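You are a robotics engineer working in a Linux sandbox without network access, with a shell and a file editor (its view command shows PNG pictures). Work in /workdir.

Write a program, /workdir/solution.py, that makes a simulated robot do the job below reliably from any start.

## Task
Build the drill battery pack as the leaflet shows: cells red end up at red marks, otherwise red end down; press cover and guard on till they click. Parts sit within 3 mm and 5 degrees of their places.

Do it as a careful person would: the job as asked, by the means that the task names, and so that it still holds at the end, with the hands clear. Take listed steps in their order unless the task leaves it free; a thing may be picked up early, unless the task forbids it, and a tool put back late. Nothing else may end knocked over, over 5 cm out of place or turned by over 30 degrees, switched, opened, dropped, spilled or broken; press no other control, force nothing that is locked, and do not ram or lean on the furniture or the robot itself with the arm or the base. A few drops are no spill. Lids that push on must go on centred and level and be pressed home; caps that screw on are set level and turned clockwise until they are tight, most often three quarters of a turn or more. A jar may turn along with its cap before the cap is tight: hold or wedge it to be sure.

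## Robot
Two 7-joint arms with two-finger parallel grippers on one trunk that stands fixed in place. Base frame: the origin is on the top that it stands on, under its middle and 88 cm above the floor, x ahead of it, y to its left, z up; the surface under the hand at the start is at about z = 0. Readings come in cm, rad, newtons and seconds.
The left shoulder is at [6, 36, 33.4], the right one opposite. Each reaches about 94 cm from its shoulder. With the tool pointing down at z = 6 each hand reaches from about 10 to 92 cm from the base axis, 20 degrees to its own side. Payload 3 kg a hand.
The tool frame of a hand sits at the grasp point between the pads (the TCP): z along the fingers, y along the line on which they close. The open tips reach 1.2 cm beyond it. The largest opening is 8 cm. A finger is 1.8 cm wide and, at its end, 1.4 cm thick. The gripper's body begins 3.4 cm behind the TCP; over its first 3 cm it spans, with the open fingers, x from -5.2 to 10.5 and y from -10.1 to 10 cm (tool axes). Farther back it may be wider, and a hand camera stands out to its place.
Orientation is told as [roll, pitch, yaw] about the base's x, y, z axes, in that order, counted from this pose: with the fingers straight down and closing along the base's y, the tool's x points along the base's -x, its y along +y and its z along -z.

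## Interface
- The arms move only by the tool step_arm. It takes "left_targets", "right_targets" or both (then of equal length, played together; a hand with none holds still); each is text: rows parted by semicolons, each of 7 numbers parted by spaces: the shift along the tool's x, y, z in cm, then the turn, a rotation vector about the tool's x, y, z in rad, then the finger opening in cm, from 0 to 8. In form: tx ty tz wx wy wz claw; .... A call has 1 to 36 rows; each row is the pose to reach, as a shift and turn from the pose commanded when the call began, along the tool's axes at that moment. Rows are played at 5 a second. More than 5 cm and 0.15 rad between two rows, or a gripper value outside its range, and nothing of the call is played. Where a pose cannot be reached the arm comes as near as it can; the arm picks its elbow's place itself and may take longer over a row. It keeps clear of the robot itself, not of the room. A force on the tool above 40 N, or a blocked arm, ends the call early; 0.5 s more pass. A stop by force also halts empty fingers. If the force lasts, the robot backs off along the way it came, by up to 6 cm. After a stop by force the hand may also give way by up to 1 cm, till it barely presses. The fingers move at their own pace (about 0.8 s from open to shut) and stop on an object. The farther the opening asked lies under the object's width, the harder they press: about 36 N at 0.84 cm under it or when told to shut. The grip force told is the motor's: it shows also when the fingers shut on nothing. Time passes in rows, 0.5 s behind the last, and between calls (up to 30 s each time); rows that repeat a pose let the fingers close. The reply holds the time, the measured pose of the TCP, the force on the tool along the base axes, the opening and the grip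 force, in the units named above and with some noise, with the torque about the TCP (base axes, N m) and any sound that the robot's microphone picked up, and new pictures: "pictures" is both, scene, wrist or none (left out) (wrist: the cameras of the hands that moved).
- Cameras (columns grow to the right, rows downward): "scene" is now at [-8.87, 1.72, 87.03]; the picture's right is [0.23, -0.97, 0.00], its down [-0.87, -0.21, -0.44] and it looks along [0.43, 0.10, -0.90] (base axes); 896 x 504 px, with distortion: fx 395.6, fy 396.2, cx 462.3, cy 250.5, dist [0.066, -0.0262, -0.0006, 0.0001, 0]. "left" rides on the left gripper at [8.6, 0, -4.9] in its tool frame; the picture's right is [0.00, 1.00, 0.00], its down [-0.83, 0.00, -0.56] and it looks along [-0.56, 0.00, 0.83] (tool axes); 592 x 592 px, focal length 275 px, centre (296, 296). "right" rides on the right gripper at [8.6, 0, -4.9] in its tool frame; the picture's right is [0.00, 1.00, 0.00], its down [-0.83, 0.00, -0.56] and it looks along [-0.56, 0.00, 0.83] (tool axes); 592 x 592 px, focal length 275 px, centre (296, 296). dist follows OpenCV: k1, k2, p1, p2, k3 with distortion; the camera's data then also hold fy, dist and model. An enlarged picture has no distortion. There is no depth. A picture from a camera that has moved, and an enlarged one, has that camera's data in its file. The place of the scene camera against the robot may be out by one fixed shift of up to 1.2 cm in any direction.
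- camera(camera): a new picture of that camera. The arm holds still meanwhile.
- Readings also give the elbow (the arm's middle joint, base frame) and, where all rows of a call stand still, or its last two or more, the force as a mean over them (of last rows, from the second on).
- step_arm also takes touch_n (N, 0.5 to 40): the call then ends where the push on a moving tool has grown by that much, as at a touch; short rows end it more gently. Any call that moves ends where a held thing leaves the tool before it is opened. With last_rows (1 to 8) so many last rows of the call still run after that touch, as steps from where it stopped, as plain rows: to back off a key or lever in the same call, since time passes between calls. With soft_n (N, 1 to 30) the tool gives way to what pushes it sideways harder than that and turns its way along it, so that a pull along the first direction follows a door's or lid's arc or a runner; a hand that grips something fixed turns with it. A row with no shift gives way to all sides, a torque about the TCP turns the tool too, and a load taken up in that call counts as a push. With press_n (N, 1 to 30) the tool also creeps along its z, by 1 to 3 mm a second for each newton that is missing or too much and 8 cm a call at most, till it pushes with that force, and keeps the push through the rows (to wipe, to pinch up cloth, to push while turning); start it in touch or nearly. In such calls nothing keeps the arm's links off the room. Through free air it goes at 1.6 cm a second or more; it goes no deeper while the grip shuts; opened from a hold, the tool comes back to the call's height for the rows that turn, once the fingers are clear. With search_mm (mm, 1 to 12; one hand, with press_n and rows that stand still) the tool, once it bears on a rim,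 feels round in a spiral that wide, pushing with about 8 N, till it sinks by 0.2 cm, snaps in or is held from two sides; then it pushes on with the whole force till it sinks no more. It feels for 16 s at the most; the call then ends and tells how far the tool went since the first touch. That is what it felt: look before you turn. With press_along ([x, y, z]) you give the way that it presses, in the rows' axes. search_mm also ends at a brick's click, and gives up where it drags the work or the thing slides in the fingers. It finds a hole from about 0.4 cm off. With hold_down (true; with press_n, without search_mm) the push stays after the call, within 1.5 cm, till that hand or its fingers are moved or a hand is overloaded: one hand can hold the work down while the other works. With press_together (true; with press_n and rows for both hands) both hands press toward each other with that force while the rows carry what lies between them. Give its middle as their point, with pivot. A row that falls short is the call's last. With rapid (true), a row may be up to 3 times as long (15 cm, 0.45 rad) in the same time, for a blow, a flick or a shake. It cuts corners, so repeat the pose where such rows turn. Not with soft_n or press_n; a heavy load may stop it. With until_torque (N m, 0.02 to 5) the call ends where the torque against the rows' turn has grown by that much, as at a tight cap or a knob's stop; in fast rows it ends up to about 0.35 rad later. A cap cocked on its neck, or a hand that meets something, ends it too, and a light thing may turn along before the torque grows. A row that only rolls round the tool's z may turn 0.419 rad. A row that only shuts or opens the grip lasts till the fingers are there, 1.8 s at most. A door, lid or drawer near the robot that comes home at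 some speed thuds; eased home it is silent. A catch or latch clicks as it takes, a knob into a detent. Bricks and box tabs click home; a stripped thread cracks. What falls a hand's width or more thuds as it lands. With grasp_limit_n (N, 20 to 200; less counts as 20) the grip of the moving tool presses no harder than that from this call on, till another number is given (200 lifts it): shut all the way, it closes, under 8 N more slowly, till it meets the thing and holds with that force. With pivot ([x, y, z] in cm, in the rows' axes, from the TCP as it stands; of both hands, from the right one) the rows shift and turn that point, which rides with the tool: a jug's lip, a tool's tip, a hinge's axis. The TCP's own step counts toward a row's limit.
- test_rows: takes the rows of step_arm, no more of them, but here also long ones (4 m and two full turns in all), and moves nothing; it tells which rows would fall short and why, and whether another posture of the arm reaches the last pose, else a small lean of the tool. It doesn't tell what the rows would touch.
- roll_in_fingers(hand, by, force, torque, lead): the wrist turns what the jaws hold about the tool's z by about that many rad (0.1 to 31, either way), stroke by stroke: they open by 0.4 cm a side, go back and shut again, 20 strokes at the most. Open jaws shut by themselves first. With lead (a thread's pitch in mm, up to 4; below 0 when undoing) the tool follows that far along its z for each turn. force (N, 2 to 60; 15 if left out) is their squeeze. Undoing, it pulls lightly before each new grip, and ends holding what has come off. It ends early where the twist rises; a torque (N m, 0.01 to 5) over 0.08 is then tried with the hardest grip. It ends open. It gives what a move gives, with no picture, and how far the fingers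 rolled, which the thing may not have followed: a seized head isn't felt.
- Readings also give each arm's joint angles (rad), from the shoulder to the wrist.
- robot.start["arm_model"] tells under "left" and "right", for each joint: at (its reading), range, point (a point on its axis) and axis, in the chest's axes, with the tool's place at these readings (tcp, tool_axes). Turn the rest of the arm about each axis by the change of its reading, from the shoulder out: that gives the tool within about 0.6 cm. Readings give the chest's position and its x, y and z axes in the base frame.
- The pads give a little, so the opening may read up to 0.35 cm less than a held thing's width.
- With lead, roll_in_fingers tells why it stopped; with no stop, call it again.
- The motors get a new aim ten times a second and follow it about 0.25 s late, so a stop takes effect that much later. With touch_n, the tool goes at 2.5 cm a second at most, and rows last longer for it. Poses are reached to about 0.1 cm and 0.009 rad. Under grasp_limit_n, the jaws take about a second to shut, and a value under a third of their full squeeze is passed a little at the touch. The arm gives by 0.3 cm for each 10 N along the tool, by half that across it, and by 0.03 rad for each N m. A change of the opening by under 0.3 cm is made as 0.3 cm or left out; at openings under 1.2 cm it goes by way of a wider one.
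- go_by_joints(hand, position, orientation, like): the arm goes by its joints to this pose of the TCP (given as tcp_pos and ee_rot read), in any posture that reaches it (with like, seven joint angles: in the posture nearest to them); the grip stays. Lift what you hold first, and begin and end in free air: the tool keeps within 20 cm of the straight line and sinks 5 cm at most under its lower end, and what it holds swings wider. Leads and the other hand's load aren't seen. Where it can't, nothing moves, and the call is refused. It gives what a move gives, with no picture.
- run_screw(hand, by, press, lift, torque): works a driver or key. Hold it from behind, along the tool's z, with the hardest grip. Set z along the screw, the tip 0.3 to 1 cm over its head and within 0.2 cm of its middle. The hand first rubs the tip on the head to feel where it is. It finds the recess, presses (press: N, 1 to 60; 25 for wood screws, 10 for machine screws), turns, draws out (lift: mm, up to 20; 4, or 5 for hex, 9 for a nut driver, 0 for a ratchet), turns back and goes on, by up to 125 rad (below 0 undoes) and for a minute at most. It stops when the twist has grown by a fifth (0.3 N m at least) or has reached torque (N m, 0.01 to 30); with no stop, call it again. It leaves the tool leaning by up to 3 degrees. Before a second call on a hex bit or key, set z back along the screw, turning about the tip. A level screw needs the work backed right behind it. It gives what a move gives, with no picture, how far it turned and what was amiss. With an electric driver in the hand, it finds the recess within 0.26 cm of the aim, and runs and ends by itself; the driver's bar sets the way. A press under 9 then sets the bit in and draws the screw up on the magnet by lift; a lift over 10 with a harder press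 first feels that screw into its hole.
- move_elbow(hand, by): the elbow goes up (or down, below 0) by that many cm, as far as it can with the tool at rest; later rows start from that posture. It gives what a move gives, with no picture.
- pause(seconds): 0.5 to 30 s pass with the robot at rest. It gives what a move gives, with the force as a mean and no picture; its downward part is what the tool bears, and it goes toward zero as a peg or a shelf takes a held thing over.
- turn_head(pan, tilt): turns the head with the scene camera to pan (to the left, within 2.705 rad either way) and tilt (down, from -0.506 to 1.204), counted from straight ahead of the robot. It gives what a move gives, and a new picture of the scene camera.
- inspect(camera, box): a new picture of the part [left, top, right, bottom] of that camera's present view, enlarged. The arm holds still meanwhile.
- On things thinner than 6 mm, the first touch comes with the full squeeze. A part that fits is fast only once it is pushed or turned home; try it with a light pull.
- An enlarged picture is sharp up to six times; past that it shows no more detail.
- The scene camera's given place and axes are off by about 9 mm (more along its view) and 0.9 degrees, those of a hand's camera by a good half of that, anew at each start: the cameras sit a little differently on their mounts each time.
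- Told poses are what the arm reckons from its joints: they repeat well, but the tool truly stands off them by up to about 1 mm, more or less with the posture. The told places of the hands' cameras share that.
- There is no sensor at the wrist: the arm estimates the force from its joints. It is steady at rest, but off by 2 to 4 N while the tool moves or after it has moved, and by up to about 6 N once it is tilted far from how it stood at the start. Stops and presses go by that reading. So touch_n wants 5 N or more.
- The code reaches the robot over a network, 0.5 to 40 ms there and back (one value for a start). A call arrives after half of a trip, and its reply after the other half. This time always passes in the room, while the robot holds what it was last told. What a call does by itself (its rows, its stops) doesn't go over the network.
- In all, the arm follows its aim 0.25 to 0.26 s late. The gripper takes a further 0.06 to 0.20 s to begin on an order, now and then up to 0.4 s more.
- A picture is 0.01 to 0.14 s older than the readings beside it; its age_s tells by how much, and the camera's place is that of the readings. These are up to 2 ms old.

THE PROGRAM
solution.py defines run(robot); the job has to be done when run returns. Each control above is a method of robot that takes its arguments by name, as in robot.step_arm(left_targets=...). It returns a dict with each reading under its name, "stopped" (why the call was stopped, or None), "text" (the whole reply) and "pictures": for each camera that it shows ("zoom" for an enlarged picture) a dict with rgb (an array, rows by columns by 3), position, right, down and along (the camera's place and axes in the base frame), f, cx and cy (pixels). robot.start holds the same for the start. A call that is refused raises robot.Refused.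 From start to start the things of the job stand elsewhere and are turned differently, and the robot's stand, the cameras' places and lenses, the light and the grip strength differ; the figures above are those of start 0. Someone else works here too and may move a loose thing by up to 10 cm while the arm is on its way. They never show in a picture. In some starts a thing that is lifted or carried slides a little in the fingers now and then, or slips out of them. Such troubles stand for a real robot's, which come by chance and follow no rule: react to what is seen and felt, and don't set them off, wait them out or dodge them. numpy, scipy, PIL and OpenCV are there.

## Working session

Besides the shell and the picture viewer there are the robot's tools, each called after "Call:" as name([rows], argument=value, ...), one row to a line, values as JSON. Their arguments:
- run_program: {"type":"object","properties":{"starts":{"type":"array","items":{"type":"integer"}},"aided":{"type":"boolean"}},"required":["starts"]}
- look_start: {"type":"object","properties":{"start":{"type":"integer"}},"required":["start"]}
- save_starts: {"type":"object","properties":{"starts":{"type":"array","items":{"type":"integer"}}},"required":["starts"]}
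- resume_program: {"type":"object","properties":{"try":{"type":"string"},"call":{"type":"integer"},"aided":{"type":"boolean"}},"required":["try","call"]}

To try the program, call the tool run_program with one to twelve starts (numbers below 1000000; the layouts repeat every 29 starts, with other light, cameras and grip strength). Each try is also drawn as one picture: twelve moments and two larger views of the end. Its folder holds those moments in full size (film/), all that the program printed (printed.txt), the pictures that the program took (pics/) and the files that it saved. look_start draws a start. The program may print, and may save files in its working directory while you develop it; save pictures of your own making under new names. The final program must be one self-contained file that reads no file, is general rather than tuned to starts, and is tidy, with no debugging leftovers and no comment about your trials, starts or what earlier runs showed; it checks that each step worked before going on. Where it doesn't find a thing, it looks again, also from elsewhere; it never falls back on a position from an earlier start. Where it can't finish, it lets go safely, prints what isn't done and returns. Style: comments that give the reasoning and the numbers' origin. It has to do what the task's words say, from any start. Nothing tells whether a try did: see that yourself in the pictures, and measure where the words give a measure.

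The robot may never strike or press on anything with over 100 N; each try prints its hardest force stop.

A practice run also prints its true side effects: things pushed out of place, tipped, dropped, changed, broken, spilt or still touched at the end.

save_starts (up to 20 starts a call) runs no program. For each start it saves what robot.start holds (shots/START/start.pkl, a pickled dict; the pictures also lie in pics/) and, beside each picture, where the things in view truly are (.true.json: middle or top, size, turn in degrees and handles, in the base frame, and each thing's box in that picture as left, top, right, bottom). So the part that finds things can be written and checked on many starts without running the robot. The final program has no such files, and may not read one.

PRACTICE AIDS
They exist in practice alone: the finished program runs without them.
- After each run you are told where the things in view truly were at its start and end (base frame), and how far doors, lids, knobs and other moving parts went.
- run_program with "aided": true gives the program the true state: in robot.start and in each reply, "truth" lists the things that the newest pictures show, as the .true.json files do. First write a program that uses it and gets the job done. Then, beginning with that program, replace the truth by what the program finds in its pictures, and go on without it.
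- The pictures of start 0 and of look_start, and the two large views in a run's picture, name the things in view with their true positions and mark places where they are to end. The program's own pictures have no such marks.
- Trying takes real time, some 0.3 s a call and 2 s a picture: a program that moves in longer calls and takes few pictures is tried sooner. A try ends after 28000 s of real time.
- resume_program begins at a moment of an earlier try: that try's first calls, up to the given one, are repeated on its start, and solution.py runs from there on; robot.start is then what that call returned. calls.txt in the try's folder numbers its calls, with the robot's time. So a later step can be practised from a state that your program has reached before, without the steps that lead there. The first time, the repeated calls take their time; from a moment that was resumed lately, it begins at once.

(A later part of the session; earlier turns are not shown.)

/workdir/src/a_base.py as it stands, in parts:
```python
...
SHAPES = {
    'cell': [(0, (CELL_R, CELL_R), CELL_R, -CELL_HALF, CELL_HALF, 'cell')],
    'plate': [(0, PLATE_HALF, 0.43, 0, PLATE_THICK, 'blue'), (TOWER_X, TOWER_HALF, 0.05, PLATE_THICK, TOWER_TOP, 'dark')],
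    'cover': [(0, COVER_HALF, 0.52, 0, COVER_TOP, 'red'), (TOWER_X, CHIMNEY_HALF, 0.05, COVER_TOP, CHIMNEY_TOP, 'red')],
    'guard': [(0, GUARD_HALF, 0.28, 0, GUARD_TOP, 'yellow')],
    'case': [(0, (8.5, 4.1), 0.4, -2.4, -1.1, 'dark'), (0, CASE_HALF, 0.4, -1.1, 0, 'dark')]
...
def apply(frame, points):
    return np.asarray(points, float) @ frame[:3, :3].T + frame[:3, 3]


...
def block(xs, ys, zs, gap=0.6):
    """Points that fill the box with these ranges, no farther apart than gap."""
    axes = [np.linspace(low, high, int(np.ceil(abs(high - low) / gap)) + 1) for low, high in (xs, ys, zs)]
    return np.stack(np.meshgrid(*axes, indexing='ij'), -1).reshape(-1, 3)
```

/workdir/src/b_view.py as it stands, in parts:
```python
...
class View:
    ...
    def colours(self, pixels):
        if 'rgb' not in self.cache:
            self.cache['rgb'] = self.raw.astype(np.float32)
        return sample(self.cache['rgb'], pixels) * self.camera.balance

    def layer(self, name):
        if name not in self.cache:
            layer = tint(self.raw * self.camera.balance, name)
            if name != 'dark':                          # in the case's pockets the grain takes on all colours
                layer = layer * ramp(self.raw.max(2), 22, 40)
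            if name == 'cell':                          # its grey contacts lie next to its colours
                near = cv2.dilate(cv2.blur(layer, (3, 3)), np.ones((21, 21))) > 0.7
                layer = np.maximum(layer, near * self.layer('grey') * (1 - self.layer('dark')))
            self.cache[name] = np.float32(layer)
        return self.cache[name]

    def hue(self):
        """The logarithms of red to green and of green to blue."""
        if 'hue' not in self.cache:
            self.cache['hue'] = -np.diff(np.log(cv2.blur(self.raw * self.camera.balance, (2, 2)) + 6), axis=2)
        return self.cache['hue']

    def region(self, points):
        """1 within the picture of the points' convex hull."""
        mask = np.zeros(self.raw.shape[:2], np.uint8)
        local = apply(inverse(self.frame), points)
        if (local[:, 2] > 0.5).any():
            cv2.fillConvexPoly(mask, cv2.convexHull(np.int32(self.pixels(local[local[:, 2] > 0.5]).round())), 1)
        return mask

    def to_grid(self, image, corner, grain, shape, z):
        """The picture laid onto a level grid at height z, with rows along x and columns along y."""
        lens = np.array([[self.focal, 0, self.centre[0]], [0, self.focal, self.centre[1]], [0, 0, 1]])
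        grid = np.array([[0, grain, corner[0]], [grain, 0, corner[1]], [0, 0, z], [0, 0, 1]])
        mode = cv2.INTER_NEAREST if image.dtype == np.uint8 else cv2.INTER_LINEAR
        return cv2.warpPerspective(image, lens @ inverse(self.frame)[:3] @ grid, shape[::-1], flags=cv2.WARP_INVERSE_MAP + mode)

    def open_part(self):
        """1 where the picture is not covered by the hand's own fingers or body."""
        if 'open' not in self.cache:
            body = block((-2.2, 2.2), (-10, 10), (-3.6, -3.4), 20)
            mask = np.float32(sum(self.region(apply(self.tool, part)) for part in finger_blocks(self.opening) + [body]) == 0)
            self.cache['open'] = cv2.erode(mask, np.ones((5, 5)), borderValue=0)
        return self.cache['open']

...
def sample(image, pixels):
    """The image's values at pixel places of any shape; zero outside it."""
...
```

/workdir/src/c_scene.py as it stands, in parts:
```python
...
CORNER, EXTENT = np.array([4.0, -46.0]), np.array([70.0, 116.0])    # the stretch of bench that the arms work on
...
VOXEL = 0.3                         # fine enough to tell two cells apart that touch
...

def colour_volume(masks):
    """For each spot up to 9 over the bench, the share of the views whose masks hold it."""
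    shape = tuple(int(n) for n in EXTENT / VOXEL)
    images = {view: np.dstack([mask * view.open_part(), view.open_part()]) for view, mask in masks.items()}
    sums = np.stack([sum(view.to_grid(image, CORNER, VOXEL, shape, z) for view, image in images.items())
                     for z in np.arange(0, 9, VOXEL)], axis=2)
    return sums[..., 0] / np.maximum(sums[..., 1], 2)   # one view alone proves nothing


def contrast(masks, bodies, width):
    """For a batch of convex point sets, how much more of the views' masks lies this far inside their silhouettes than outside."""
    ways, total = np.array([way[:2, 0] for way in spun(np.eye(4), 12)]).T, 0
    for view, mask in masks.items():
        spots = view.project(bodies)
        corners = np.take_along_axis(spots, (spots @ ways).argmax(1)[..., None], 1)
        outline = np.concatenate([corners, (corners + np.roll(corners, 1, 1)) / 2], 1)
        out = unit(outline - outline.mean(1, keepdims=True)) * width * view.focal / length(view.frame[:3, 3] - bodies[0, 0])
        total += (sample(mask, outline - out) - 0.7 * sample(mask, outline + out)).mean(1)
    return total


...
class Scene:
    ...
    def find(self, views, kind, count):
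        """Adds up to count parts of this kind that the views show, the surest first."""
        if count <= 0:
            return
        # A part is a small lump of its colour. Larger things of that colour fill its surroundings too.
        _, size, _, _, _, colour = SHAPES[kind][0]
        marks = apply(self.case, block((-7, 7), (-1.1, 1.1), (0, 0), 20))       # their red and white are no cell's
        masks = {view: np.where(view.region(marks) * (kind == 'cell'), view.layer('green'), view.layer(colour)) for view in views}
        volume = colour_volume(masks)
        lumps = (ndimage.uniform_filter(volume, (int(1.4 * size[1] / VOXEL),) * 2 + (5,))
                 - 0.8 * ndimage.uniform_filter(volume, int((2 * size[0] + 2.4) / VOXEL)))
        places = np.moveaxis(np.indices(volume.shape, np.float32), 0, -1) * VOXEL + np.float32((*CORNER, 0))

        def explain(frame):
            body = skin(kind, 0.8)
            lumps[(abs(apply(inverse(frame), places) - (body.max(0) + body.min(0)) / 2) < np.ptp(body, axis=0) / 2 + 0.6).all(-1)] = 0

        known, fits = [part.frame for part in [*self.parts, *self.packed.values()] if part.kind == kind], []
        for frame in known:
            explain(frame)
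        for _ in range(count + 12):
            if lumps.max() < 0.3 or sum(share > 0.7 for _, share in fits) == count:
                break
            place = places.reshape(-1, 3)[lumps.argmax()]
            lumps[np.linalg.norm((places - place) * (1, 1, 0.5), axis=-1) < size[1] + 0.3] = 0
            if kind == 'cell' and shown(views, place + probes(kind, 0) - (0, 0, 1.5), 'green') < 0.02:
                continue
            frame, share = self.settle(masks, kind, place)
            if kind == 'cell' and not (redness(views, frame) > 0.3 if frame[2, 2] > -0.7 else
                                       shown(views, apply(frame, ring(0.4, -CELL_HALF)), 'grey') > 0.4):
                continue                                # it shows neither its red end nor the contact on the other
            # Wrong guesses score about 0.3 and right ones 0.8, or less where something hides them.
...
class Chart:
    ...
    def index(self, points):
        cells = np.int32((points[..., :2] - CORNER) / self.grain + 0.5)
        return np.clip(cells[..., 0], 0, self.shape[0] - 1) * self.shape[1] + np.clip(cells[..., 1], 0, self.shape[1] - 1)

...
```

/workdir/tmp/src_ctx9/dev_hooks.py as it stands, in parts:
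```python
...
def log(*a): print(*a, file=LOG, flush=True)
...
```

```bash
cd /workdir && cat src/e_plan.py
```

```text
# ---------------------------------------------------------------- planning

# A way to hold a part: its pose in the tool frame, its width between the pads, how much wider the
# fingers open to take it, and a cost.
Hold = namedtuple('Hold', 'frame width gap cost')
Hold.opening = property(lambda hold: min(hold.width + hold.gap, 8))
# A pose of one arm for taking or leaving a part.
Stand = namedtuple('Stand', 'cost arm hold tool joints')
NOWHERE = Stand(np.inf, None, None, None, None)
# Which part to move, and the stands at which that begins and ends.
Route = namedtuple('Route', 'cost part pick place')

CELL_GRIP = 2.2                     # room for the fingertips along a cell: half its length, and less than stands out of a pocket
# Gaps. With the narrow one a finger fits between the two rows of cells, the loose one spans the
# guard's diagonal, and the full one opens the hand all the way.
NARROW, WIDE, LOOSE, FULL = 0.6, 1.4, 2.6, 8
PITCHES = (0, 0.25, -0.25, -0.35, 0.45, -0.45, -0.53, 0.65, 0.75)
# Costs for keeping none, one, two, ... of the chart's margins.
FINGER_COSTS = np.array([np.inf, 1.5, 0.6, 0.1, 0, 0])
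HAND_COSTS = np.array([np.inf, 8, 3, 1, 0.3, 0])
HANDOVER_COST, DETOUR_COST, WORST_COST = 2.5, 3, 30
# A finger that pushes a part starts this far short of it. A shove moves it by once or twice the width of the box on the hand.
RUN_UP, SHOVES = 0.5, (3.5, 7.0)


def tip_depth(pitch):
    """How far the fingertips' lowest edge lies under the TCP, with 0.25 to spare."""
    return TIP * np.cos(pitch) + 0.9 * abs(np.sin(pitch)) + 0.25


def cell_hold(red_free, lean=0.0, offset=0.0, grip=CELL_GRIP):
    """A cell held by one end; the other end leans this far from the tool's z, away from the camera."""
    frame = turn(y=-lean) @ shift(offset, 0, CELL_HALF - grip + tip_depth(lean)) @ turn(x=0 if red_free else PI)
    return Hold(frame, 2 * CELL_R, WIDE, 0.0)


def box_of(guard):
    """The guard as a box on whichever face it lies: its middle with z turned up, in its own frame, and its half size."""
    axes = max((turn(x=x * PI / 2, y=y * PI / 2) for x, y in ((0, 0), (2, 0), (1, 0), (-1, 0), (0, 1), (0, -1))),
               key=lambda axes: (guard.frame @ axes)[2, 2])
    return middle('guard') @ axes, abs(axes[:3, :3].T) @ (*GUARD_HALF, GUARD_TOP / 2)


def box_hold(box, half, quarter, pitch=0.0, rise=0.0, back=0.0):
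    """A box held from above, 2 deep at most. The grip may be higher, or farther back on the side that the hand leans to."""
    place = back * np.sign(pitch), 0, max(half[2] - 2, tip_depth(pitch) - half[2]) + rise
    return Hold(inverse(box @ turn(z=quarter * PI / 2) @ tool_pose(place, 0, pitch)), 2 * half[1 - quarter % 2], WIDE,
                4 * pitch ** 2 + 4 * rise + 2.5 * back)


def holds(part):
    """The ways to hold a part as it lies. Leaning gains reach and room; a deep grip outlasts a slide."""
    if part.kind == 'cell' and part.upright:
        ways = [cell_hold(part.frame[2, 2] < 0, lean)._replace(cost=4 * lean ** 2 + 2 * (lean < 0))
                for lean in (0, 0.25, -0.2, 0.45, 0.65)]
    elif part.kind == 'cell':
        ways = [cell_hold(red_free, PI / 2 - pitch, tip_depth(pitch) - CELL_R + rise, grip)
                ._replace(cost=2 * pitch ** 2 + 4 * rise + 2 * abs(CELL_GRIP - grip))
                for pitch, rise, grip, red_free in product((0, 0.15, 0.25, 0.32, 0.36, 0.4, 0.44, 0.6, 0.8), (0, 0.3, 0.5),
                                                           (2.6, CELL_GRIP, 1.9, 1.6), (False, True))]
    elif part.kind == 'guard':
        box, half = box_of(part)                        # on its side it is taken high, so that its foot can be set down first
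        ways = [box_hold(box, half, quarter, pitch, rise + 1.5 * (half[2] - GUARD_TOP / 2), back)
                for pitch, rise, back, quarter in product(PITCHES, (0, 0.35, 0.6), (0, 0.8, 1.5), range(4)) if pitch or not back]
    else:
        x, half, _, low, high, _ = SHAPES[part.kind][-1]    # the tower or the chimney
        ways = [box_hold(shift(x, 0, (low + high) / 2), (*half, (high - low) / 2), quarter, pitch)
                for pitch, quarter in product(PITCHES, range(4))]
    extra = {NARROW: 3, LOOSE: 3, FULL: 4} if part.kind == 'guard' or part.kind == 'cell' and not part.upright else {NARROW: 3}
    return ways + [way._replace(gap=gap, cost=way.cost + cost) for gap, cost in extra.items() for way in ways]


def alike(part, hold):
    """The poses as which a part can be taken from above with this hold, and their costs.

    A cell looks the same in many. And fingers that are wide apart may come down askew or off to
    one side, where the hand has more room, since they turn and sweep a light part as they close.
    """
    ways = [(part.frame, 0)]
    if part.kind == 'cell' and part.upright:
        ways = [(frame, 0) for frame in spun(part.frame, 24)]
    elif part.kind == 'cell':
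        level = part.frame @ turn(z=np.arctan2(-part.frame[2, 1], -part.frame[2, 0]))   # its x points down
        yaws = (0.2, -0.2, 0.4, -0.4) if hold.gap == LOOSE else (0, 0.08, -0.08, 0.16, -0.16) if hold.gap == FULL else (0,)
        ways = [(level @ turn(x=yaw) @ turn(z=roll), 6 * yaw ** 2) for yaw in yaws for roll in (0, 0.08, -0.08)]
    elif part.kind == 'guard' and hold.gap >= LOOSE:    # far askew, it would jam on two corners and spring out later
        box = box_of(part)[0]
        now = part.frame @ box                          # and if it leans on an edge, a sweep may tip it over
        ways = [(shift(*now[:3, 3]) @ turn(z=heading(now) + yaw) @ inverse(box), 24 * yaw ** 2 + 4 * (hold.gap == FULL and now[2, 2] < 0.99))
                for yaw in np.linspace(-0.6, 0.6, 13)]
    if hold.gap == FULL:
        aside = ((hold.opening - hold.width) / 2 - RUN_UP) * hold.frame[1, :3]          # along the tool's y
        ways = [(frame @ shift(*share * aside), cost) for frame, cost in ways for share in (0.6, -0.6, 1, -1)]
    return zip(*ways)


def stand_costs(tools, opening, chart):
    """The costs of poses of the tool for coming close to things."""
    return (FINGER_COSTS[chart.room(apply_all(tools, finger_points(opening)), 0)]
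            + HAND_COSTS[chart.room(apply_all(tools, HAND_POINTS))])


def headroom(points, height, chart):
    """How many of the chart's margins stay clear straight above these points, from a height on."""
    return chart.room(np.maximum(points, (-np.inf, -np.inf, height)), 0)


def sidestep(tool, hold, kind, chart):
    """The level shift that takes a part, just raised, from under whatever hangs over it or the shut fingers."""
    load, hand = apply(tool @ hold.frame, skin(kind, 0.8)), apply(tool, HAND_POINTS)
    held = np.r_[load, apply(tool, finger_points(hold.width))]
    best, most = np.zeros(3), (headroom(held, load[:, 2].max(), chart), np.inf)
    for distance, way in product((1.2, 2.4, 3.6), spun(np.eye(4), 16)) if most[0] < 3 else ():
        move = distance * way[:3, 0]
        rooms = chart.room(held + move, 0), chart.room(hand + np.linspace(0, move, 7)[1:, None], 0).min()
        if (min(rooms), max(rooms)) > most:
            best, most = move, (min(rooms), max(rooms))
    return best


def best_stand(arm, hold, frames, opening, chart, limit=WORST_COST, avoid=(), extras=0):
    """The cheapest clear and reachable pose with the held part at one of the frames, which may cost extras.

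    Room is quick to look up and postures are slow to find, so the search goes in the order of
    room and ends where no later pose can gain 0.4 on the best one.
    """
    tools = np.reshape(frames, (-1, 4, 4)) @ inverse(hold.frame)
    span = np.linalg.norm(apply_all(tools, arm.flange[None])[:, 0] - arm.pivots[0], axis=1)
    possible = (span < 86) & (tools[:, 2, 2] < 0.9)     # stretched out, the arm spans 86 to its flange
    tools, span = tools[possible], span[possible]
    if not len(tools):
        return NOWHERE
    costs = (stand_costs(tools, opening, chart) + arm.crowding(tools) + np.broadcast_to(extras, possible.shape)[possible]
             + 4 * np.maximum(tools[:, 2, 2], 0)                                # pointing up, the wrist hangs low
             + 0.1 * (1 - tools[:, :3, 0] @ arm.aim[:3, 0]))                    # a short turn is quicker
    for side, tried in avoid:                           # after a failure, another turn of the hand, and then the other arm
        if side == arm.side:
            costs += 5 * (np.linalg.norm((tools - tried) * (5, 5, 5, 1), axis=(1, 2)) < 2.5)
            costs += 2 * (np.linalg.norm(tools[:, :3, 3] - tried[:3, 3], axis=1) < 4)
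    best = NOWHERE
    for k in np.argsort(costs + 0.01 * abs(span - 50)):
        if costs[k] + 0.4 > min(best.cost, limit):
            break
        joints = arm.posture(tools[k], chart=chart)
        if joints is None:
            continue
        # Close to the shoulder, the way straight up can be harder on the arm than the pose itself.
        line = [joints]
        for rise, tool in ((7, tools[k]), (14, tools[k]), (25, arm.porch(tools[k]))) if span[k] < 35 else ():
            line.append(None if line[-1] is None else arm.posture(shift(z=rise) @ tool, line[-1]))
        cost = costs[k] + (np.inf if line[-1] is None else arm.strain(np.array(line)).max())
        if cost < min(best.cost, limit):
            best = Stand(cost, arm, hold, tools[k], joints)
    return best


def free_end(kind, hold):
    """1 if a held part's z points away from the hand, else -1."""
    return np.sign(hold.frame[:3, 2] @ (hold.frame @ middle(kind))[:3, 3])


def other_end(kind, hold):
    """How the second hand holds a part that it has taken by the free end.

    On the guard it has the other two sides. On a cell 0.4 is left between the hands' fingertips.
    """
    if kind == 'guard':
        return box_hold(middle(kind), (*GUARD_HALF, GUARD_TOP / 2), int(abs(hold.frame[1, 1]) > 0.7))
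    way = free_end(kind, hold)
    tips = way * apply(inverse(hold.frame), [(-0.9, 0, TIP), (0.9, 0, TIP)])[:, 2]
    return cell_hold(way < 0, grip=min(CELL_GRIP, CELL_HALF - tips.max() - 0.15))


def best_route(arms, scene, parts, goals, avoid, limit=WORST_COST, exact=True):
    """The cheapest route of one of the parts to one of the goals, or None.

    If the two stands are of different arms, the part changes hands in between, which turns it over.
    """
    chart, best, places = Chart(scene), None, {}

    def place_for(arm, hold):
        key = arm.side, hold.frame.round(3).tobytes()
        if key not in places:
            places[key] = best_stand(arm, hold, goals, hold.width + NARROW / 2, chart)
        return places[key]

    def serves(part, hold):
        # The guard is too small to show its lean in the fingers, so for the pack it is taken level, square and centred.
        return not exact or part.kind != 'guard' or (part.frame[2, 2] > 0.997 and hold.gap < LOOSE
                                                     and length(inverse(hold.frame)[:2, 3]) < 0.1)

    def changes_hands(part):
        return (False, True) if part.kind == 'cell' else (part.kind == 'guard' and part.frame[2, 2] < -0.7,)

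    parts = sorted(parts, key=lambda part: length(part.frame[:2, 3] - scene.case[:2, 3]))
    options = [(hold.cost + HANDOVER_COST * (giver is not taker), part, hold, giver, taker)
               for part in parts for hold in holds(part) for giver, taker in product(arms, arms)
               if serves(part, hold) and (giver is not taker) in changes_hands(part)]
    for cost, part, hold, giver, taker in sorted(options, key=lambda option: option[0]):
        if cost + 0.4 > limit:
            break
        place = place_for(taker, hold if giver is taker else other_end(part.kind, hold))
        cost += place.cost
        if cost + 0.4 < limit:
            frames, extras = alike(part, hold)
            pick = best_stand(giver, hold, frames, hold.opening, chart, limit - cost, avoid, np.array(extras))
            if pick.arm:
                limit = cost + pick.cost
                best = Route(limit, part, pick, place)
    return best


def shoves(arms, scene, part, avoid):
    """The stands from which one finger of the open hand can push a part aside, each with the way it goes.

    The hand is then off to one side, and higher than in a grip, the more so as it rolls onto that
    finger. So it keeps clear of what hangs over the part.
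    """
    if part.kind == 'guard':
        ways = spun(shift(*(part.frame @ middle('guard'))[:3, 3]) @ turn(z=heading(scene.case)), 12)
    elif part.kind == 'cell' and not part.upright:      # it rolls across its axis
        ways = spun(shift(*part.frame[:3, 3]) @ turn(z=np.arctan2(part.frame[1, 2], part.frame[0, 2])), 2)
    else:
        return []
    chart, found = Chart(scene, [part]), []
    for way in ways:                                    # the push goes along its y
        body = apply(inverse(way) @ part.frame, skin(part.kind, 0.8))
        # The fingertip's lowest corner pushes, best low down and at the part's middle. A finger's
        # face lies 4 from the hand's middle, and its back 5.4.
        options = list(product((0, 0.8, -0.8), (-0.5, -0.15, 0.2), ((4, 0), (4, 0.3), (-5.4, 0)), (0, PI), PITCHES))
        tools = np.array([way @ shift(x, body[:, 1].min() - RUN_UP, z) @ turn(x=roll) @ tool_pose((0, face, 0), yaw, pitch)
                          @ shift(0.9 * np.sign(pitch), 0, -TIP) for x, z, (face, roll), yaw, pitch in options])
        costs, worst = np.array([0.5 * abs(x) + z + 0.5 + 2 * roll for x, z, (_, roll), _, _ in options]), 0
        for distance in np.arange(0, RUN_UP + max(SHOVES) + 0.1, 0.5):
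            moved = shift(*distance * way[:3, 1])
            worst = np.maximum(worst, stand_costs(moved @ tools, 8, chart))
            if distance - RUN_UP in SHOVES and chart.room(apply(moved @ way, 0.5 * body), 0):     # the part needs room too
                easy = tools[costs + worst < (costs + worst).min() + 0.5]
                stand = min((best_stand(arm, Hold(np.eye(4), 8, 0, 0), easy, 8, chart, avoid=avoid) for arm in arms),
                            key=lambda each: each.cost)
                if stand.arm:
                    found.append((stand._replace(cost=max(stand.cost, (costs + worst).min())), (distance - RUN_UP) * way[:3, 1]))
    return found


def meetings(giver, taker, chart):
    """Pairs of stands, the easiest first, at which the taker has the free end of the giver's load."""
    hold = other_end(giver.load.kind, giver.hold)
    body = cKDTree(apply(inverse(giver.hold.frame), HAND_POINTS))
    rolls = [roll for roll in (0, PI)                   # the hands stay 1.5 cm apart
             if body.query(apply(turn(z=roll) @ inverse(hold.frame), HAND_POINTS))[0].min() > 1.5]
    # The free end points across to the taker's side, midway between the two arms.
    across = np.sign(taker.pivots[0, 1]) * free_end(giver.load.kind, giver.hold)
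    found = []
    for slope, slant, (x, z) in product((0, 0.5, -0.5), (0, 0.5, -0.5), ((38, 30), (34, 32))):
        if sum(give.cost + take.cost < 2.5 for give, take in found) > 3:
            break
        for frame in spun(shift(x, 0, z) @ turn(z=slant) @ turn(x=slope - across * PI / 2), 8):
            give = best_stand(giver, giver.hold, [frame], 4, chart, 5)
            if give.arm:
                take = best_stand(taker, hold, [frame @ turn(z=roll) for roll in rolls], 4, chart, 5)
                if take.arm:
                    found.append((give, take))
    return sorted(found, key=lambda pair: pair[0].cost + pair[1].cost)


def free_spots(arms, scene, part, anyhow=False):
    """Poses for a part on level wood, where a hand can take it again: fit for use, or else anyhow."""
    chart = Chart(scene, [part])
    grid = apply(at_height(scene.case, 0), block((-40, 44), (-6, 22), (0, 0), 1.5))
    axes = turn(z=heading(scene.case))
    half = np.add(SHAPES[part.kind][0][1], 0.5 if part.kind in ('plate', 'cover') else 1.3)
    plan = grid[:, None] + apply(axes, block((-half[0], half[0]), (-half[1], half[1]), (0.3, 0.3), 0.8))
    on_board = scene.inside(BOARD, plan)
    grid[:, 2] = BOARD_TOP * on_board.any(1)
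    plan[..., 2] += grid[:, 2:]
    grid = grid[(chart.room(plan, 0) > 1) & (on_board.all(1) == on_board.any(1))]
    turns = [np.array([shift(*spot) for spot in grid]) @ way @ tool_pose((0, 0, tip_depth(0))) for way in spun(axes, 4)]
    costs = np.minimum([stand_costs(tools, 5, chart) + np.min([arm.crowding(tools) for arm in arms], 0) for tools in turns], 3)
    costs = 3 * costs.min(0) + costs.sum(0) + np.linalg.norm(grid[:, :2] - (36, 5), axis=1) / 15    # midway between the arms
    spots = []
    for spot in grid[np.argsort(costs)]:
        if len(spots) < 4 and all(length(spot - other) > 5 for other in spots):
            spots.append(spot)
    rests = [turn()]
    if part.kind == 'cell':
        rests += [turn(x=PI)] + [turn(y=PI / 2)] * anyhow
    elif part.kind == 'guard' and abs(part.frame[2, 2]) < 0.7:  # from its side it is stood on one edge, and falls flat
        rests = [way @ turn(x=0.6) @ inverse(way) for way in spun(turn(), 4)]
    elif part.kind == 'guard' and anyhow:
        rests += [turn(x=PI)]
    rests = [shift(z=-apply(rest, skin(part.kind, 0.8))[:, 2].min()) @ rest for rest in rests]
    return [frame @ rest for spot in spots for rest in rests
            for frame in spun(shift(*spot) @ axes, {'cell': 8, 'guard': 4}.get(part.kind, 2))]
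```

```bash
cd /workdir && sed -n '160,172p;215,236p;318,352p' runs/038_start189/log.txt | cut -c1-260
```

```text
  #134 219.9 step r [25.53 18.3  30.02] o2.76 F [-0.1, -0.1, -0.7] q [ 1.2  0.1  0.1  2.  -0.   1.  -1.9]  
  #135 222.3 go_b r [32.26 39.65 29.97] o2.76 F [-1.1, -0.3, 1.0] q [ 1.   0.8  0.4  1.1 -0.3  1.1 -3.2]  
  #136 224.8 step r [32.26 39.66 10.63] o3.56 F [1.3, -1.3, 0.5] q [ 0.9  1.   0.5  1.2 -0.5  0.8 -3.1]  
  #137 camera
  refit 0.94 [-0.013 -0.061  0.004] [-0.001 -0.     0.021]
  #139 228.3 step r [32.26 39.55  4.61] o3.56 F [1.0, -1.0, 3.8] q [ 0.9  1.1  0.5  1.2 -0.6  0.7 -3. ] {'touch_n': 8} 
  #140 229.7 step r [32.26 39.55  4.62] o2.14 F [1.0, -0.9, 4.0] q [ 0.9  1.1  0.5  1.2 -0.6  0.7 -3. ]  
  #142 231.0 step r [32.24 39.55 15.92] o0.00 F [1.1, -0.4, 1.1] q [ 0.9  1.   0.5  1.2 -0.5  0.8 -3. ]  stopped in row 4 (right hand): the held thing left the tool; the commanded pose is now the measured one
 TROUBLE the cell slipped out of the right hand
  #144 232.9 step r [32.27 39.49 29.94] o0.00 F [2.1, -0.5, 0.1] q [ 0.9  0.8  0.6  1.1 -0.5  1.1 -3.1]  
  #145 238.8 go_b r [33.78 13.04 29.97] o0.00 F [0.0, -0.9, 1.3] q [ 1.   0.3 -0.1  1.8  0.5  1.5  0.8]  
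  #146 inspect
  cells [0.0, 0.94, 0.89, 0.0, 0.81, 0.0, 0.89, 0.0, 0.0, 0.01, 0.0, 0.94, 0.89, 0.0, 0.0, 0.0, 0.95, 0.0, 0.89, 0.0, 0.0, 0.0, 0.0, 0.94, 0.89, 0.0, 0.0, 0.0, 0.95, 0.0, 0.89, 0.0] 0
  #184 318.2 step r [25.77 15.28  5.17] o2.85 F [0.0, 0.9, 0.5] q [ 1.2  0.5  0.   2.2  0.   0.4 -0.4]  
  #185 319.9 step r [25.7  15.26 15.99] o2.85 F [0.7, 0.5, -1.2] q [ 1.2  0.3  0.   2.2 -0.   0.6 -0.4]  
STEP (0, -1) after call 185 cpu 65
 route 4.9 cell [46.3 41.7  1.1] [ 1.   -0.02 -0.  ] l c0.9 tilt0.00 yaw-1 gap 1.4 -> r c1.5 tilt0.00 yaw90
  #186 323.0 go_b r [ 34.01 -16.23  37.97] o2.85 F [1.2, 1.3, 1.0] q [ 0.9 -0.7 -0.2  2.6 -0.1  1.2 -0.9]  
  #187 326.3 go_b r [ 28.01 -55.81  47.97] o2.85 F [2.7, 2.0, 0.6] q [-0.7 -0.8  0.   2.4  0.   1.6 -0.7]  
  #188 328.1 go_b l [45.25 41.73 29.95] o3.66 F [-0.1, 0.5, 1.6] q [-0.1 -0.4 -0.   2.6 -0.   1.  -0.2]  
  #189 330.4 step l [45.23 41.76  7.45] o3.66 F [-0.7, -0.3, 0.0] q [-0.1  0.2 -0.   2.7  0.   0.3 -0.2]  
  #190 camera
  refit 0.69 [ 0.036 -0.101 -0.002] [-0.001 -0.005  0.   ]
  #192 334.1 step l [45.28 41.64  1.43] o3.66 F [1.5, -0.5, 1.5] q [-0.1  0.4 -0.   2.7  0.   0.1 -0.2] {'touch_n': 8} 
  #193 335.4 step l [45.28 41.64  1.43] o2.11 F [1.5, -0.6, 1.5] q [-0.1  0.4 -0.   2.7  0.   0.1 -0.2]  
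  #195 337.6 step l [45.17 41.68 15.98] o2.11 F [-0.6, -0.6, -0.4] q [-0.1 -0.1 -0.   2.7 -0.   0.5 -0.2]  
  #196 339.3 go_b l [34.02 16.15 38.03] o2.11 F [0.3, 0.0, -0.1] q [ 0.3 -0.7  0.2  2.6  0.2  1.3  0.4]  
  #197 341.6 go_b l [37.98  1.05 30.34] o2.11 F [0.6, 0.0, 1.0] q [ 0.9 -0.2 -0.   2.4 -0.   1.  -0.7]  
  #198 345.1 go_b r [ 34.03 -16.21  39.98] o2.85 F [1.5, -5.4, 1.3] q [ 0.3 -0.7 -0.3  2.9  1.5  1.4  0.9]  
  #200 346.8 step r [ 33.98 -16.2   38.  ] o2.85 F [2.0, -4.6, 3.0] q [ 0.3 -0.7 -0.3  3.   1.5  1.4  0.8]  
  #201 move_elbow
 TROUBLE the right hand has no clear way
  #203 349.0 step r [ 33.96 -16.18  40.03] o2.85 F [0.7, -4.3, 0.9] q [ 0.1 -0.7 -0.2  2.9  1.5  1.5  0.9]  
  #204 351.9 go_b r [ 27.94 -55.82  48.06] o2.85 F [1.2, 0.7, -1.0] q [-0.7 -0.8  0.   2.4 -0.   1.6 -0.7]  
  #205 354.2 go_b l [37.74  1.14 30.22] o2.11 F [1.8, 0.8, -0.1] q [ 1.  -0.3 -0.   2.6 -1.2  0.7  0.3]  
  #277 484.3 go_b r [ 33.97 -16.18  37.98] o2.76 F [1.9, -1.4, 1.0] q [-0.3 -0.9  0.7  2.5  0.5  1.4  0.1]  
  #279 485.5 step r [ 33.99 -16.21  39.97] o2.76 F [0.8, 0.3, -1.1] q [-0.3 -0.9  0.7  2.5  0.5  1.5  0.1]  
  #280 488.1 go_b r [33.79 13.02 40.02] o2.76 F [0.0, -1.9, 0.4] q [0.7 0.2 0.2 1.6 0.4 1.7 0.9]  
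  #281 inspect
  cells [0.0, 0.94, 0.89, 0.0, 0.77, 0.0, 0.89, 0.0, 0.85, 0.0, 0.89, 0.0, 0.0, 0.94, 0.89, 0.0, 0.0, 0.94, 0.89, 0.0, 0.95, 0.0, 0.89, 0.0, 0.91, 0.0, 0.89, 0.0, 0.0, 0.94, 0.89, 0.0, 0.0, 0.94, 0.89, 0.0, 0.95, 0.0, 0.89, 0.0] 0
 route 5.9 guard [22.8 27.6  0.9] [-0. -0.  1.] r c3.8 tilt0.45 yaw-76 gap 1.4 -> r c1.3 tilt0.45 yaw-180
  #282 520.6 go_b r [27.49 25.32 16.04] o2.76 F [0.0, -0.2, 2.3] q [ 1.9  0.6 -0.7  2.   1.2  0.6  1.7]  
  #283 523.0 step r [25.13 26.43 15.98] o2.76 F [1.7, -0.4, 1.9] q [1.1 0.4 0.2 2.1 0.6 0.3 2.1]  right hand out of reach, approached as far as the arm can: row 3 (row 3: the arm would meet the other arm; short by 2.6 cm and 0.0 rad)
 TROUBLE the right hand was stopped on its way
  #285 524.8 step r [27.46 25.24 30.07] o2.76 F [0.0, -2.0, -0.6] q [ 1.8  0.2 -0.6  2.   0.7  0.7  2.1]  
  #286 527.3 go_b r [33.82 12.99 29.98] o2.76 F [-0.6, -0.3, -0.3] q [ 1.   0.3 -0.1  1.8  0.5  1.5  0.7]  
  #287 inspect
  cells [0.0, 0.94, 0.89, 0.0, 0.82, 0.0, 0.89, 0.0, 0.88, 0.0, 0.89, 0.0, 0.0, 0.94, 0.89, 0.0, 0.0, 0.94, 0.89, 0.0, 0.95, 0.0, 0.89, 0.0, 0.93, 0.0, 0.89, 0.0, 0.0, 0.94, 0.89, 0.0, 0.0, 0.94, 0.89, 0.0, 0.95, 0.0, 0.89, 0.0] 0
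  #289 529.2 step r [33.87 12.98 40.04] o2.76 F [-0.8, -1.8, -1.0] q [ 1.   0.2 -0.1  1.6  0.5  1.7  0.8]  
  #290 533.7 go_b r [40.79 26.   40.04] o2.76 F [0.7, -0.5, 0.8] q [ 1.1  0.5  0.   1.2 -0.1  1.4 -2. ]  
  #291 camera
  #293 538.5 step r [ 33.94 -16.24  37.95] o2.76 F [1.1, 1.2, 0.0] q [ 0.8 -0.8 -0.2  2.6 -0.2  1.2 -2.4]  
  #294 move_elbow
 TROUBLE the right hand has no clear way
  #295 540.7 go_b r [ 37.82 -12.94  29.99] o2.76 F [0.1, -2.4, 1.2] q [ 0.6 -0.4 -0.   2.6  0.   1.  -1.9]  
  #296 camera
  #297 545.0 go_b r [27.8  -8.98 38.02] o2.76 F [1.7, -0.3, -0.1] q [ 0.7 -0.4  0.   2.4  0.3  1.6  0.7]  
  #298 camera
  #299 547.0 go_b r [25.81 21.08 37.97] o2.76 F [-0.1, -1.0, 0.9] q [1.1 0.3 0.  1.6 0.4 1.5 1. ]  
  #300 camera
 found True [('co', 36.2, -11.3, 1.0), ('pl', 21.9, -7.9, 1.0), ('gu', 22.8, 27.6, 1.0)]
  #301 553.8 go_b r [33.77 13.03 29.96] o2.76 F [0.0, -1.2, 0.9] q [ 1.   0.3 -0.1  1.8  0.5  1.5  0.7]  
  #302 inspect
  cells [0.0, 0.94, 0.89, 0.0, 0.81, 0.0, 0.89, 0.0, 0.85, 0.0, 0.89, 0.0, 0.0, 0.94, 0.89, 0.0, 0.0, 0.94, 0.89, 0.0, 0.95, 0.0, 0.89, 0.0, 0.93, 0.0, 0.89, 0.0, 0.0, 0.94, 0.89, 0.0, 0.0, 0.94, 0.89, 0.0, 0.95, 0.0, 0.89, 0.0] 0
 route 13.0 guard [22.8 27.6  0.9] [-0. -0.  1.] r c10.9 tilt0.45 yaw-76 gap 1.4 -> r c1.3 tilt0.45 yaw-180
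  #303 585.8 go_b r [27.48 25.26 16.03] o2.76 F [1.0, -1.4, 1.7] q [ 1.8  0.5 -0.6  2.   1.1  0.6  1.7]  
  #304 588.1 step r [25.07 26.49 16.01] o2.76 F [1.6, -1.1, 0.5] q [1.2 0.4 0.1 2.1 0.6 0.3 2. ]  right hand out of reach, approached as far as the arm can: row 3 (row 3: the arm would meet the other arm; short by 2.5 cm and 0.0 rad)
 TROUBLE the right hand was stopped on its way
  #306 589.9 step r [27.47 25.25 30.03] o2.76 F [1.9, -1.1, 1.5] q [ 1.8  0.2 -0.6  2.   0.7  0.7  2.1]  
  #307 592.6 go_b r [33.79 13.03 30.04] o2.76 F [-0.5, -0.4, -0.8] q [ 1.   0.3 -0.1  1.8  0.5  1.5  0.7]  
```

```bash
cd /workdir && grep -n "layer(\|\.hue()\|colours(\|open_part()" src/[a-f]_*.py | cut -c1-190; sed -n 175,344p src/b_view.py
```

```text
src/b_view.py:55:    def colours(self, pixels):
src/b_view.py:60:    def layer(self, name):
src/b_view.py:67:                layer = np.maximum(layer, near * self.layer('grey') * (1 - self.layer('dark')))
src/b_view.py:101:        return sample(self.open_part(), pixels) > 0.99
src/b_view.py:232:    profile = sum(view.colours(across + k * along[:, None]) for k in (-1.5, 0, 1.5)) / 3
src/b_view.py:320:    flat = np.where(view.shows(spots), np.sqrt(view.colours(spots).max(2)), 12).astype(np.float32)
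src/b_view.py:336:def mark_colours(views, case):
src/b_view.py:341:        seen = [view.colours(view.project(spots))[view.shows(view.project(spots))] for view in views]
src/c_scene.py:41:    images = {view: np.dstack([mask * view.open_part(), view.open_part()]) for view, mask in masks.items()}
src/c_scene.py:61:    values = [sample(view.layer(colour), view.project(points))[view.shows(view.project(points))] for view in views]
src/c_scene.py:81:    ratios = [np.median(view.colours(view.project(rim))[:, 0]) / np.median(view.colours(view.project(within))[:, 0] + 1)
src/c_scene.py:101:    hue = view.hue()
src/c_scene.py:196:        masks = {view: np.where(view.region(marks) * (kind == 'cell'), view.layer('green'), view.layer(colour)) for view in views}
src/c_scene.py:232:            self.hues = [np.median(np.concatenate([sample(view.hue(), view.project(spots))[view.shows(view.project(spots))]
src/c_scene.py:239:                    clear |= (view.region(hull_points(prism, part.frame)) > 0) & (view.layer(prism[5]) > 0.3)
src/c_scene.py:241:            clear = cv2.medianBlur(np.uint8(clear), 5) * np.uint8(view.open_part())
src/f_job.py:177:        colours = mark_colours(close, arm.case)


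def cell_outline(eye, focal):
    """A cell's bevelled silhouette, the edge of its red band and the contact on the end in view."""
    pieces = silhouette(SHAPES['cell'][0], eye)
    for points, tangents, _ in pieces[:2]:              # of the bevel's two circles the outer one shows
        normals = np.cross(tangents, eye - points)
        narrow = abs(normals[:, 2]) > np.linalg.norm(normals[:, :2], axis=1)
        points *= np.where(narrow[:, None], (1 - BEVEL / CELL_R, 1 - BEVEL / CELL_R, 1), (1, 1, 1 - BEVEL / CELL_HALF))
    points, tangents, _ = rounded_box((0, 0), (CELL_R,) * 2, CELL_R, BAND, 'red', 0.25)
    near = np.cross(unit(eye - points), tangents)[:, 2] > 0.15
    pieces.append((points[near], tangents[near], 'red'))
    end = np.sign(eye[2])
    radius = CONTACT_R[int(end > 0)]
    if (CELL_R - radius) * focal / length(eye) < 3.5:   # so thin a ring round the contact is a blur
        del pieces[int(end < 0)]
    elif abs(eye[2]) - CELL_HALF > 0.3 * length(eye):
        points, tangents, _ = rounded_box((0, 0), (radius,) * 2, radius, end * CELL_HALF, 'cell', 0.25)
        pieces.append((points, -end * tangents, 'cell'))
    return pieces


def outline_of(kind, eye, focal):
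    """A part's outline for an eye at this place in the part's frame."""
    if kind == 'case':
        return CASE_OUTLINE
    if kind == 'cell':
        return cell_outline(eye, focal)
    pieces = [piece for prism in SHAPES[kind] for piece in silhouette(prism, eye)]
    if kind == 'cover':
        pieces.append(rounded_box((TOWER_X, 0), CHIMNEY_BORE, 0, CHIMNEY_TOP, 'dark', 0.25))
    return pieces


def find_edges(view, frame, kind, reach, floor, coloured):
    """Looks for the edge of each outline point above the floor, within reach (cm) across it.

    Returns the points in view, the edges' normals in the picture, the edges' places along those
    normals, and which of them were found.
    """
    to_camera = inverse(view.frame) @ frame
    outline = outline_of(kind, inverse(to_camera)[:3, 3], view.focal)
    points = np.concatenate([piece[0] for piece in outline])
    tangents = np.concatenate([piece[1] for piece in outline])
    names = np.concatenate([[piece[2]] * len(piece[0]) for piece in outline])
    local = apply(to_camera, points)
    spots = view.pixels(local)
    along = unit(view.pixels(apply(to_camera, points + 0.01 * tangents)) - spots)
    normals = along[:, ::-1] * (-1, 1)                  # these point away from the named colour
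    keep = (local[:, 2] > 1) & (apply(frame, points)[:, 2] > floor)
    keep &= view.shows(spots + 3 * normals) & view.shows(spots - 3 * normals)
    points, names, spots, along, normals = points[keep], names[keep], spots[keep], along[keep], normals[keep]
    if not keep.any():
        return points, normals, np.zeros(0), np.zeros(0, bool)
    width = np.clip(reach * view.focal / np.median(local[keep, 2]), 2, 40)
    offsets = np.arange(-int(width) - 3, int(width) + 3.1, 0.5)
    across = spots[:, None] + normals[:, None] * offsets[:, None]
    profile = sum(view.colours(across + k * along[:, None]) for k in (-1.5, 0, 1.5)) / 3
    # Steps are taken over 2 px; the colours on both sides are read 2.5 px from the edge.
    strength = np.linalg.norm(profile[:, 7:-3] - profile[:, 3:-7], axis=2)
    inner, outer, offsets = profile[:, :-10], profile[:, 10:], offsets[5:-5]
    fits = np.ones_like(strength)
    for name in set(names):
        rows = names == name
        if name in ('dark', 'light'):
            brighter = inner[rows].max(2) > outer[rows].max(2)
            fits[rows] = brighter == (name == 'light')
        elif name != 'any' and coloured:
            fits[rows] = tint(inner[rows], name) * (1 - 0.8 * tint(outer[rows], name))
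    peak = (strength[:, 1:-1] >= strength[:, :-2]) & (strength[:, 1:-1] > strength[:, 2:])
    peak &= strength[:, 1:-1] > (5 if coloured else 15)     # without a colour to tell them, edges must stand out from the grain
    peak &= view.shows(across[:, 6:-6]) & (fits[:, 1:-1] > 0.12)
    merit = peak * np.sqrt(strength[:, 1:-1]) * fits[:, 1:-1] / (1 + (offsets[1:-1] / width) ** 2)
    best, each = merit.argmax(1) + 1, np.arange(len(points))
    before, top, after = (strength[each, best + k] for k in (-1, 0, 1))
    fine = 0.25 * (before - after) / np.minimum(before - 2 * top + after, -1e-6)    # the parabola's crest
    return points, normals, (spots * normals).sum(1) + offsets[best] + fine, merit.max(1) > 0


def fit_part(views, kind, guess, spread, reaches=(0.5, 0.25, 0.12), axes=np.eye(3), floor=-9.0, coloured=True):
    """Moves a part from the guessed pose until its outline lies on the pictures' edges.

    spread tells how far it is expected from there: three shifts and three turns, along axes.
    Returns the pose and the share of the outline in view that has an edge within 0.06 cm or 1 px.
    """
    spread, x, hinge = np.asarray(spread, float), np.zeros(6), pose(guess[:3, 3], axes)
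    part = inverse(hinge) @ guess
    for reach in reaches:
        edges, scale, total = [], [], 0
        for view in views:
            to_hinge = inverse(view.frame) @ hinge
            points, normals, places, found = find_edges(view, hinge @ step(x) @ part, kind, reach, floor, coloured)
            edges.append((view, to_hinge, apply(part, points[found]), normals[found], places[found]))
            scale.append(view.focal / apply(to_hinge @ step(x) @ part, points[found])[:, 2])
            total += len(points)
        scale = np.concatenate(scale)
        if len(scale) < 12:
            return guess, 0.0

        def misses(x):
            move = step(x)
            return np.concatenate([(view.pixels(apply(to_hinge @ move, points)) * normals).sum(1) - places
                                   for view, to_hinge, points, normals, places in edges])

        slope = np.array([misses(x + 1e-4 * row) - misses(x) for row in np.eye(6)]).T / 1e-4
        for tolerance in (reach / 2, reach / 4, reach / 6, reach / 6):
            # Cauchy weights. Neighbouring points err together, so each counts as 1 px of noise.
            miss = misses(x)
            weight = 1 / (1 + (miss / np.maximum(tolerance * scale, 0.5)) ** 2)
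            x = x - np.linalg.solve(slope.T * weight @ slope + np.diag(spread ** -2),
                                    slope.T * weight @ miss + x / spread ** 2)
    return hinge @ step(x) @ part, float((abs(misses(x)) < np.maximum(0.06 * scale, 1)).sum() / total)


def calibrate(camera, sightings):
    """Sets the camera's mount so that the sightings (view, case's pose in the camera's frame) agree.

    Returns the level case's pose and the typical disagreement that is left, in cm.
    """
    nominal = pose(CAMERA_PLACE, CAMERA_AXES)
    first = sightings[0][0].tool @ nominal @ sightings[0][1]
    guess = shift(*first[:2, 3], CASE_TOP) @ turn(z=heading(first))
    spots = block((-6, 6), (-3, 3), (0, 0), 6)

    def misses(x):
        case, mount = guess @ step([*x[:3], 0, 0, x[3]]), nominal @ step(x[4:])
        return np.array([np.cross(unit(apply(seen, spots)), apply(inverse(view.tool @ mount) @ case, spots))
                         for view, seen in sightings])

    # The data sheet's mount errors are 5 mm and half a degree; the case's height is known well.
    # A good sighting is right to 0.03, and arcsinh keeps a bad one from counting for much more.
    spread = np.array([2, 2, 0.05, 0.2] + [0.6] * 3 + [0.01] * 3)
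    x = least_squares(lambda x: np.r_[np.arcsinh(misses(x).ravel() / 0.03), x / spread], np.zeros(10), x_scale=spread).x
    camera.mount = nominal @ step(x[4:])
    for view, _ in sightings:
        view.cache.pop('open', None)
    return guess @ step([*x[:3], 0, 0, x[3]]), np.median(np.linalg.norm(misses(x), axis=2))


def find_case(view, around, span):
    """Matches the bright strip of marks on its dark block against the picture, laid flat."""
    grain = 0.15
    ticks = np.arange(-span, span, grain)
    x, y = np.meshgrid(around[0] + ticks, around[1] + ticks, indexing='ij')
    spots = view.project(np.dstack([x, y, np.full_like(x, CASE_TOP)]))
    flat = np.where(view.shows(spots), np.sqrt(view.colours(spots).max(2)), 12).astype(np.float32)
    u, v = np.meshgrid(*[np.arange(-60, 61) * grain] * 2, indexing='ij')
    best = (0.0, None)
    for yaw in np.radians(np.arange(-135, -44, 3)):     # its label faces the robot, give or take
        a, b = u * np.cos(yaw) + v * np.sin(yaw), v * np.cos(yaw) - u * np.sin(yaw)
        face = (abs(a) < CASE_HALF[0] - 0.3) & (abs(b) < CASE_HALF[1] - 0.3)
        marks = (abs(a) < 2.5 * PITCH) & (abs(b) < MARK_HALF[1]) & (abs((a / PITCH + 0.5) % 1 - 0.5) < MARK_HALF[0] / PITCH)
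        pattern = np.where(face, marks - marks[face].mean(), 0).astype(np.float32)
        mean, power = (cv2.filter2D(image, -1, np.float32(face / face.sum())) for image in (flat, flat ** 2))
        match = cv2.filter2D(flat, -1, pattern / length(pattern)) / np.sqrt(face.sum() * (power - mean ** 2 + 1))
        spot = np.unravel_index(match.argmax(), match.shape)
        if match[spot] > best[0]:
            best = (match[spot], shift(x[spot], y[spot], CASE_TOP) @ turn(z=yaw))
    return best[1] if best[0] > 0.6 else None


def mark_colours(views, case):
    """The colour of each pocket's mark, by (column, row); read beside its printed sign."""
    colours = {}
    for column, row in product(range(-2, 3), (-1, 1)):
        spots = apply(case, [(column * PITCH + x, row * 0.43, 0) for x in (-0.8, -0.65, 0.65, 0.8)])
        seen = [view.colours(view.project(spots))[view.shows(view.project(spots))] for view in views]
        colours[column, row] = np.median(np.concatenate(seen), axis=0)
    return colours
```

```bash
cd /workdir && cp -r src bak/src_run038 && python - <<'E'
import re
p='src/b_view.py'; s=open(p).read()
s=s.replace("""        if 'rgb' not in self.cache:
            self.cache['rgb'] = self.raw.astype(np.float32)
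        return sample(self.cache['rgb'], pixels) * self.camera.balance
""","""        return sample(self.raw, pixels) * self.camera.balance
""")
s=s.replace("""    def layer(self, name):
        if name not in self.cache:""","""    def layer(self, name):
        \"\"\"The tint of the whole picture. It is kept as bytes, for a survey has many layers of many views.\"\"\"
        if name not in self.cache:""")
s=s.replace("""            self.cache[name] = np.float32(layer)
        return self.cache[name]
""","""            self.cache[name] = np.uint8(255 * layer + 0.5)
        return self.cache[name] / np.float32(255)
""")
s=s.replace("""        if 'hue' not in self.cache:
            self.cache['hue'] = -np.diff(np.log(cv2.blur(self.raw * self.camera.balance, (2, 2)) + 6), axis=2)
        return self.cache['hue']
""","""        return -np.diff(np.log(cv2.blur(self.raw * self.camera.balance, (2, 2)) + 6), axis=2)
""")
open(p,'w').write(s)
p='src/c_scene.py'; s=open(p).read()
old=s[s.index("def colour_volume(masks):"):s.index("def contrast(")]
new='''def find_lumps(masks, size):
    """The spots up to 9 over the bench at which the views' masks agree on a thing of this half size, and how well.

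    A part is a small lump of its colour. Larger things of that colour fill its surroundings too.
    """
    shape = tuple(int(n) for n in EXTENT / VOXEL)
    sums = np.zeros((*shape, int(9 / VOXEL), 2), np.float32)
    for view, mask in masks.items():
        image = np.dstack([mask * view.open_part(), view.open_part()])
        for level in range(sums.shape[2]):
            sums[:, :, level] += view.to_grid(image, CORNER, VOXEL, shape, level * VOXEL)
    volume = sums[..., 0] / np.maximum(sums[..., 1], 2)     # one view alone proves nothing
    lumps = (ndimage.uniform_filter(volume, (int(1.4 * size[1] / VOXEL),) * 2 + (5,))
             - 0.8 * ndimage.uniform_filter(volume, int((2 * size[0] + 2.4) / VOXEL)))
    return np.argwhere(lumps > 0.3) * VOXEL + (*CORNER, 0), lumps[lumps > 0.3]


'''
s=s.replace(old,new)
old=s[s.index("        # A part is a small lump of its colour. Larger things of that colour fill its surroundings too.\n        _, size"):s.index("        def explain(frame):")]
new='''        _, size, _, _, _, colour = SHAPES[kind][0]
        marks = apply(self.case, block((-7, 7), (-1.1, 1.1), (0, 0), 20))       # their red and white are no cell's
        masks = {view: np.where(view.region(marks), view.layer('green'), view.layer(colour)) if kind == 'cell' else view.layer(colour)
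                 for view in views}
        places, lumps = find_lumps(masks, size)

'''
s=s.replace(old,new)
s=s.replace("if lumps.max() < 0.3 or sum(","if not lumps.any() or sum(")
s=s.replace("place = places.reshape(-1, 3)[lumps.argmax()]","place = places[lumps.argmax()]")
open(p,'w').write(s)
E
python t_mem.py 038_start178; sed -n 30,60p t_find.py
```

```text
start (99, 99)
views 13 (110, 110)
scene (132, 132)
cover (199, 248) 3.7s
plate (191, 250) 3.9s
guard (191, 256) 3.1s
cell (221, 279) 11.1s
carve (235, 279) 2.1s
47 {'red': dtype('uint8'), 'open': dtype('float32'), 'blue': dtype('uint8'), 'yellow': dtype('uint8'), 'green': dtype('uint8'), 'grey': dtype('uint8'), 'dark': dtype('uint8'), 'cell': dtype('uint8')}
chart (236, 279)
[('co', 37.4, -9.29, 0.92), ('pl', 22.08, -10.98, 0.96), ('gu', 35.41, 18.27, 0.87), ('ce', 37.0, 12.84, 3.02), ('ce', 28.98, 27.98, 3.0), ('ce', 38.48, 29.15, 3.05), ('ce', 28.77, 34.58, 2.99), ('ce', 32.25, 44.82, 3.03), ('ce', 38.48, 39.6, 3.01), ('ce', 32.27, 23.94, 3.05), ('ce', 38.49, 34.35, 3.05), ('ce', 44.33, 37.32, 2.07), ('ce', 32.25, 39.61, 3.05)]
    for kind,n in COUNTS.items():
        if kind in kinds: sc.find(vs,kind,n)
    left=list(sc.parts)
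    for t in truth:
        kind=NAMES[t['name']]
        if kind not in kinds: continue
        c=lambda p:apply(p.frame,(0,0,TOP[kind]))
        p=min([p for p in left if p.kind==kind],key=lambda p:length(c(p)-t['centre']),default=None)
        if p is None or length(c(p)-t['centre'])>1.5: msg.append('MISS %s %s t%d'%(kind,t['centre'],t['tilt'])); continue
        left.remove(p); tilt=np.degrees(np.arccos(np.clip(p.frame[2,2],-1,1))); e=length(c(p)-t['centre'])
        s=max([x[2] for x in SH if x[1] is p.frame],default=0); sh.append(s)
        dy=(np.degrees(heading(p.frame))-t['yaw']+90)%180-90 if kind!='cell' else 0
        if e>.4 or abs(tilt-t['tilt'])>7 or abs(dy)>8: msg.append('OFF %s %s t%d: %s t%.0f dy%.0f s%.2f'%(kind,t['centre'],t['tilt'],(c(p)-t['centre']).round(1),tilt,dy,s))
    msg+=['EXTRA %s %s s%.2f'%(p.kind,p.frame[:3,3].round(1),max([x[2] for x in SH if x[1] is p.frame],default=0)) for p in left]
    false=[x[2] for x in SH if (x[0]!='cell' or (redness(vs,x[1])>.3 if x[1][2,2]>-.7 else shown(vs,apply(x[1],ring(.4,-CELL_HALF)),'grey')>.4)) and all(length(apply(x[1],(0,0,TOP[x[0]]))-t['centre'])>2.5 for t in truth)]
    print(name,'%.0fs n%d min%.2f false%.2f'%(time.time()-t0,len(SH),min(sh,default=0),max(false,default=0)),'; '.join(msg),flush=True)
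    if verbose:
        for x in SH: print('  ',x[0],x[3].round(1),'->',x[1][:3,3].round(1),x[1][:3,2].round(2),round(x[2],2), hollowness(vs,x[1]) if x[0]=='guard' else '', hollowness(vs,flipped('guard',x[1])) if x[0]=='guard' else '')
    return sc,vs
if __name__=='__main__':
    kinds=sys.argv[2].split(',') if len(sys.argv)>2 and sys.argv[2]!='all' else list(COUNTS)
    for name,*a in sets(sys.argv[1]):
        if len(sys.argv)<4 or any(x in name for x in sys.argv[3].split(',')): check(name,*a,kinds,len(sys.argv)>4)
```

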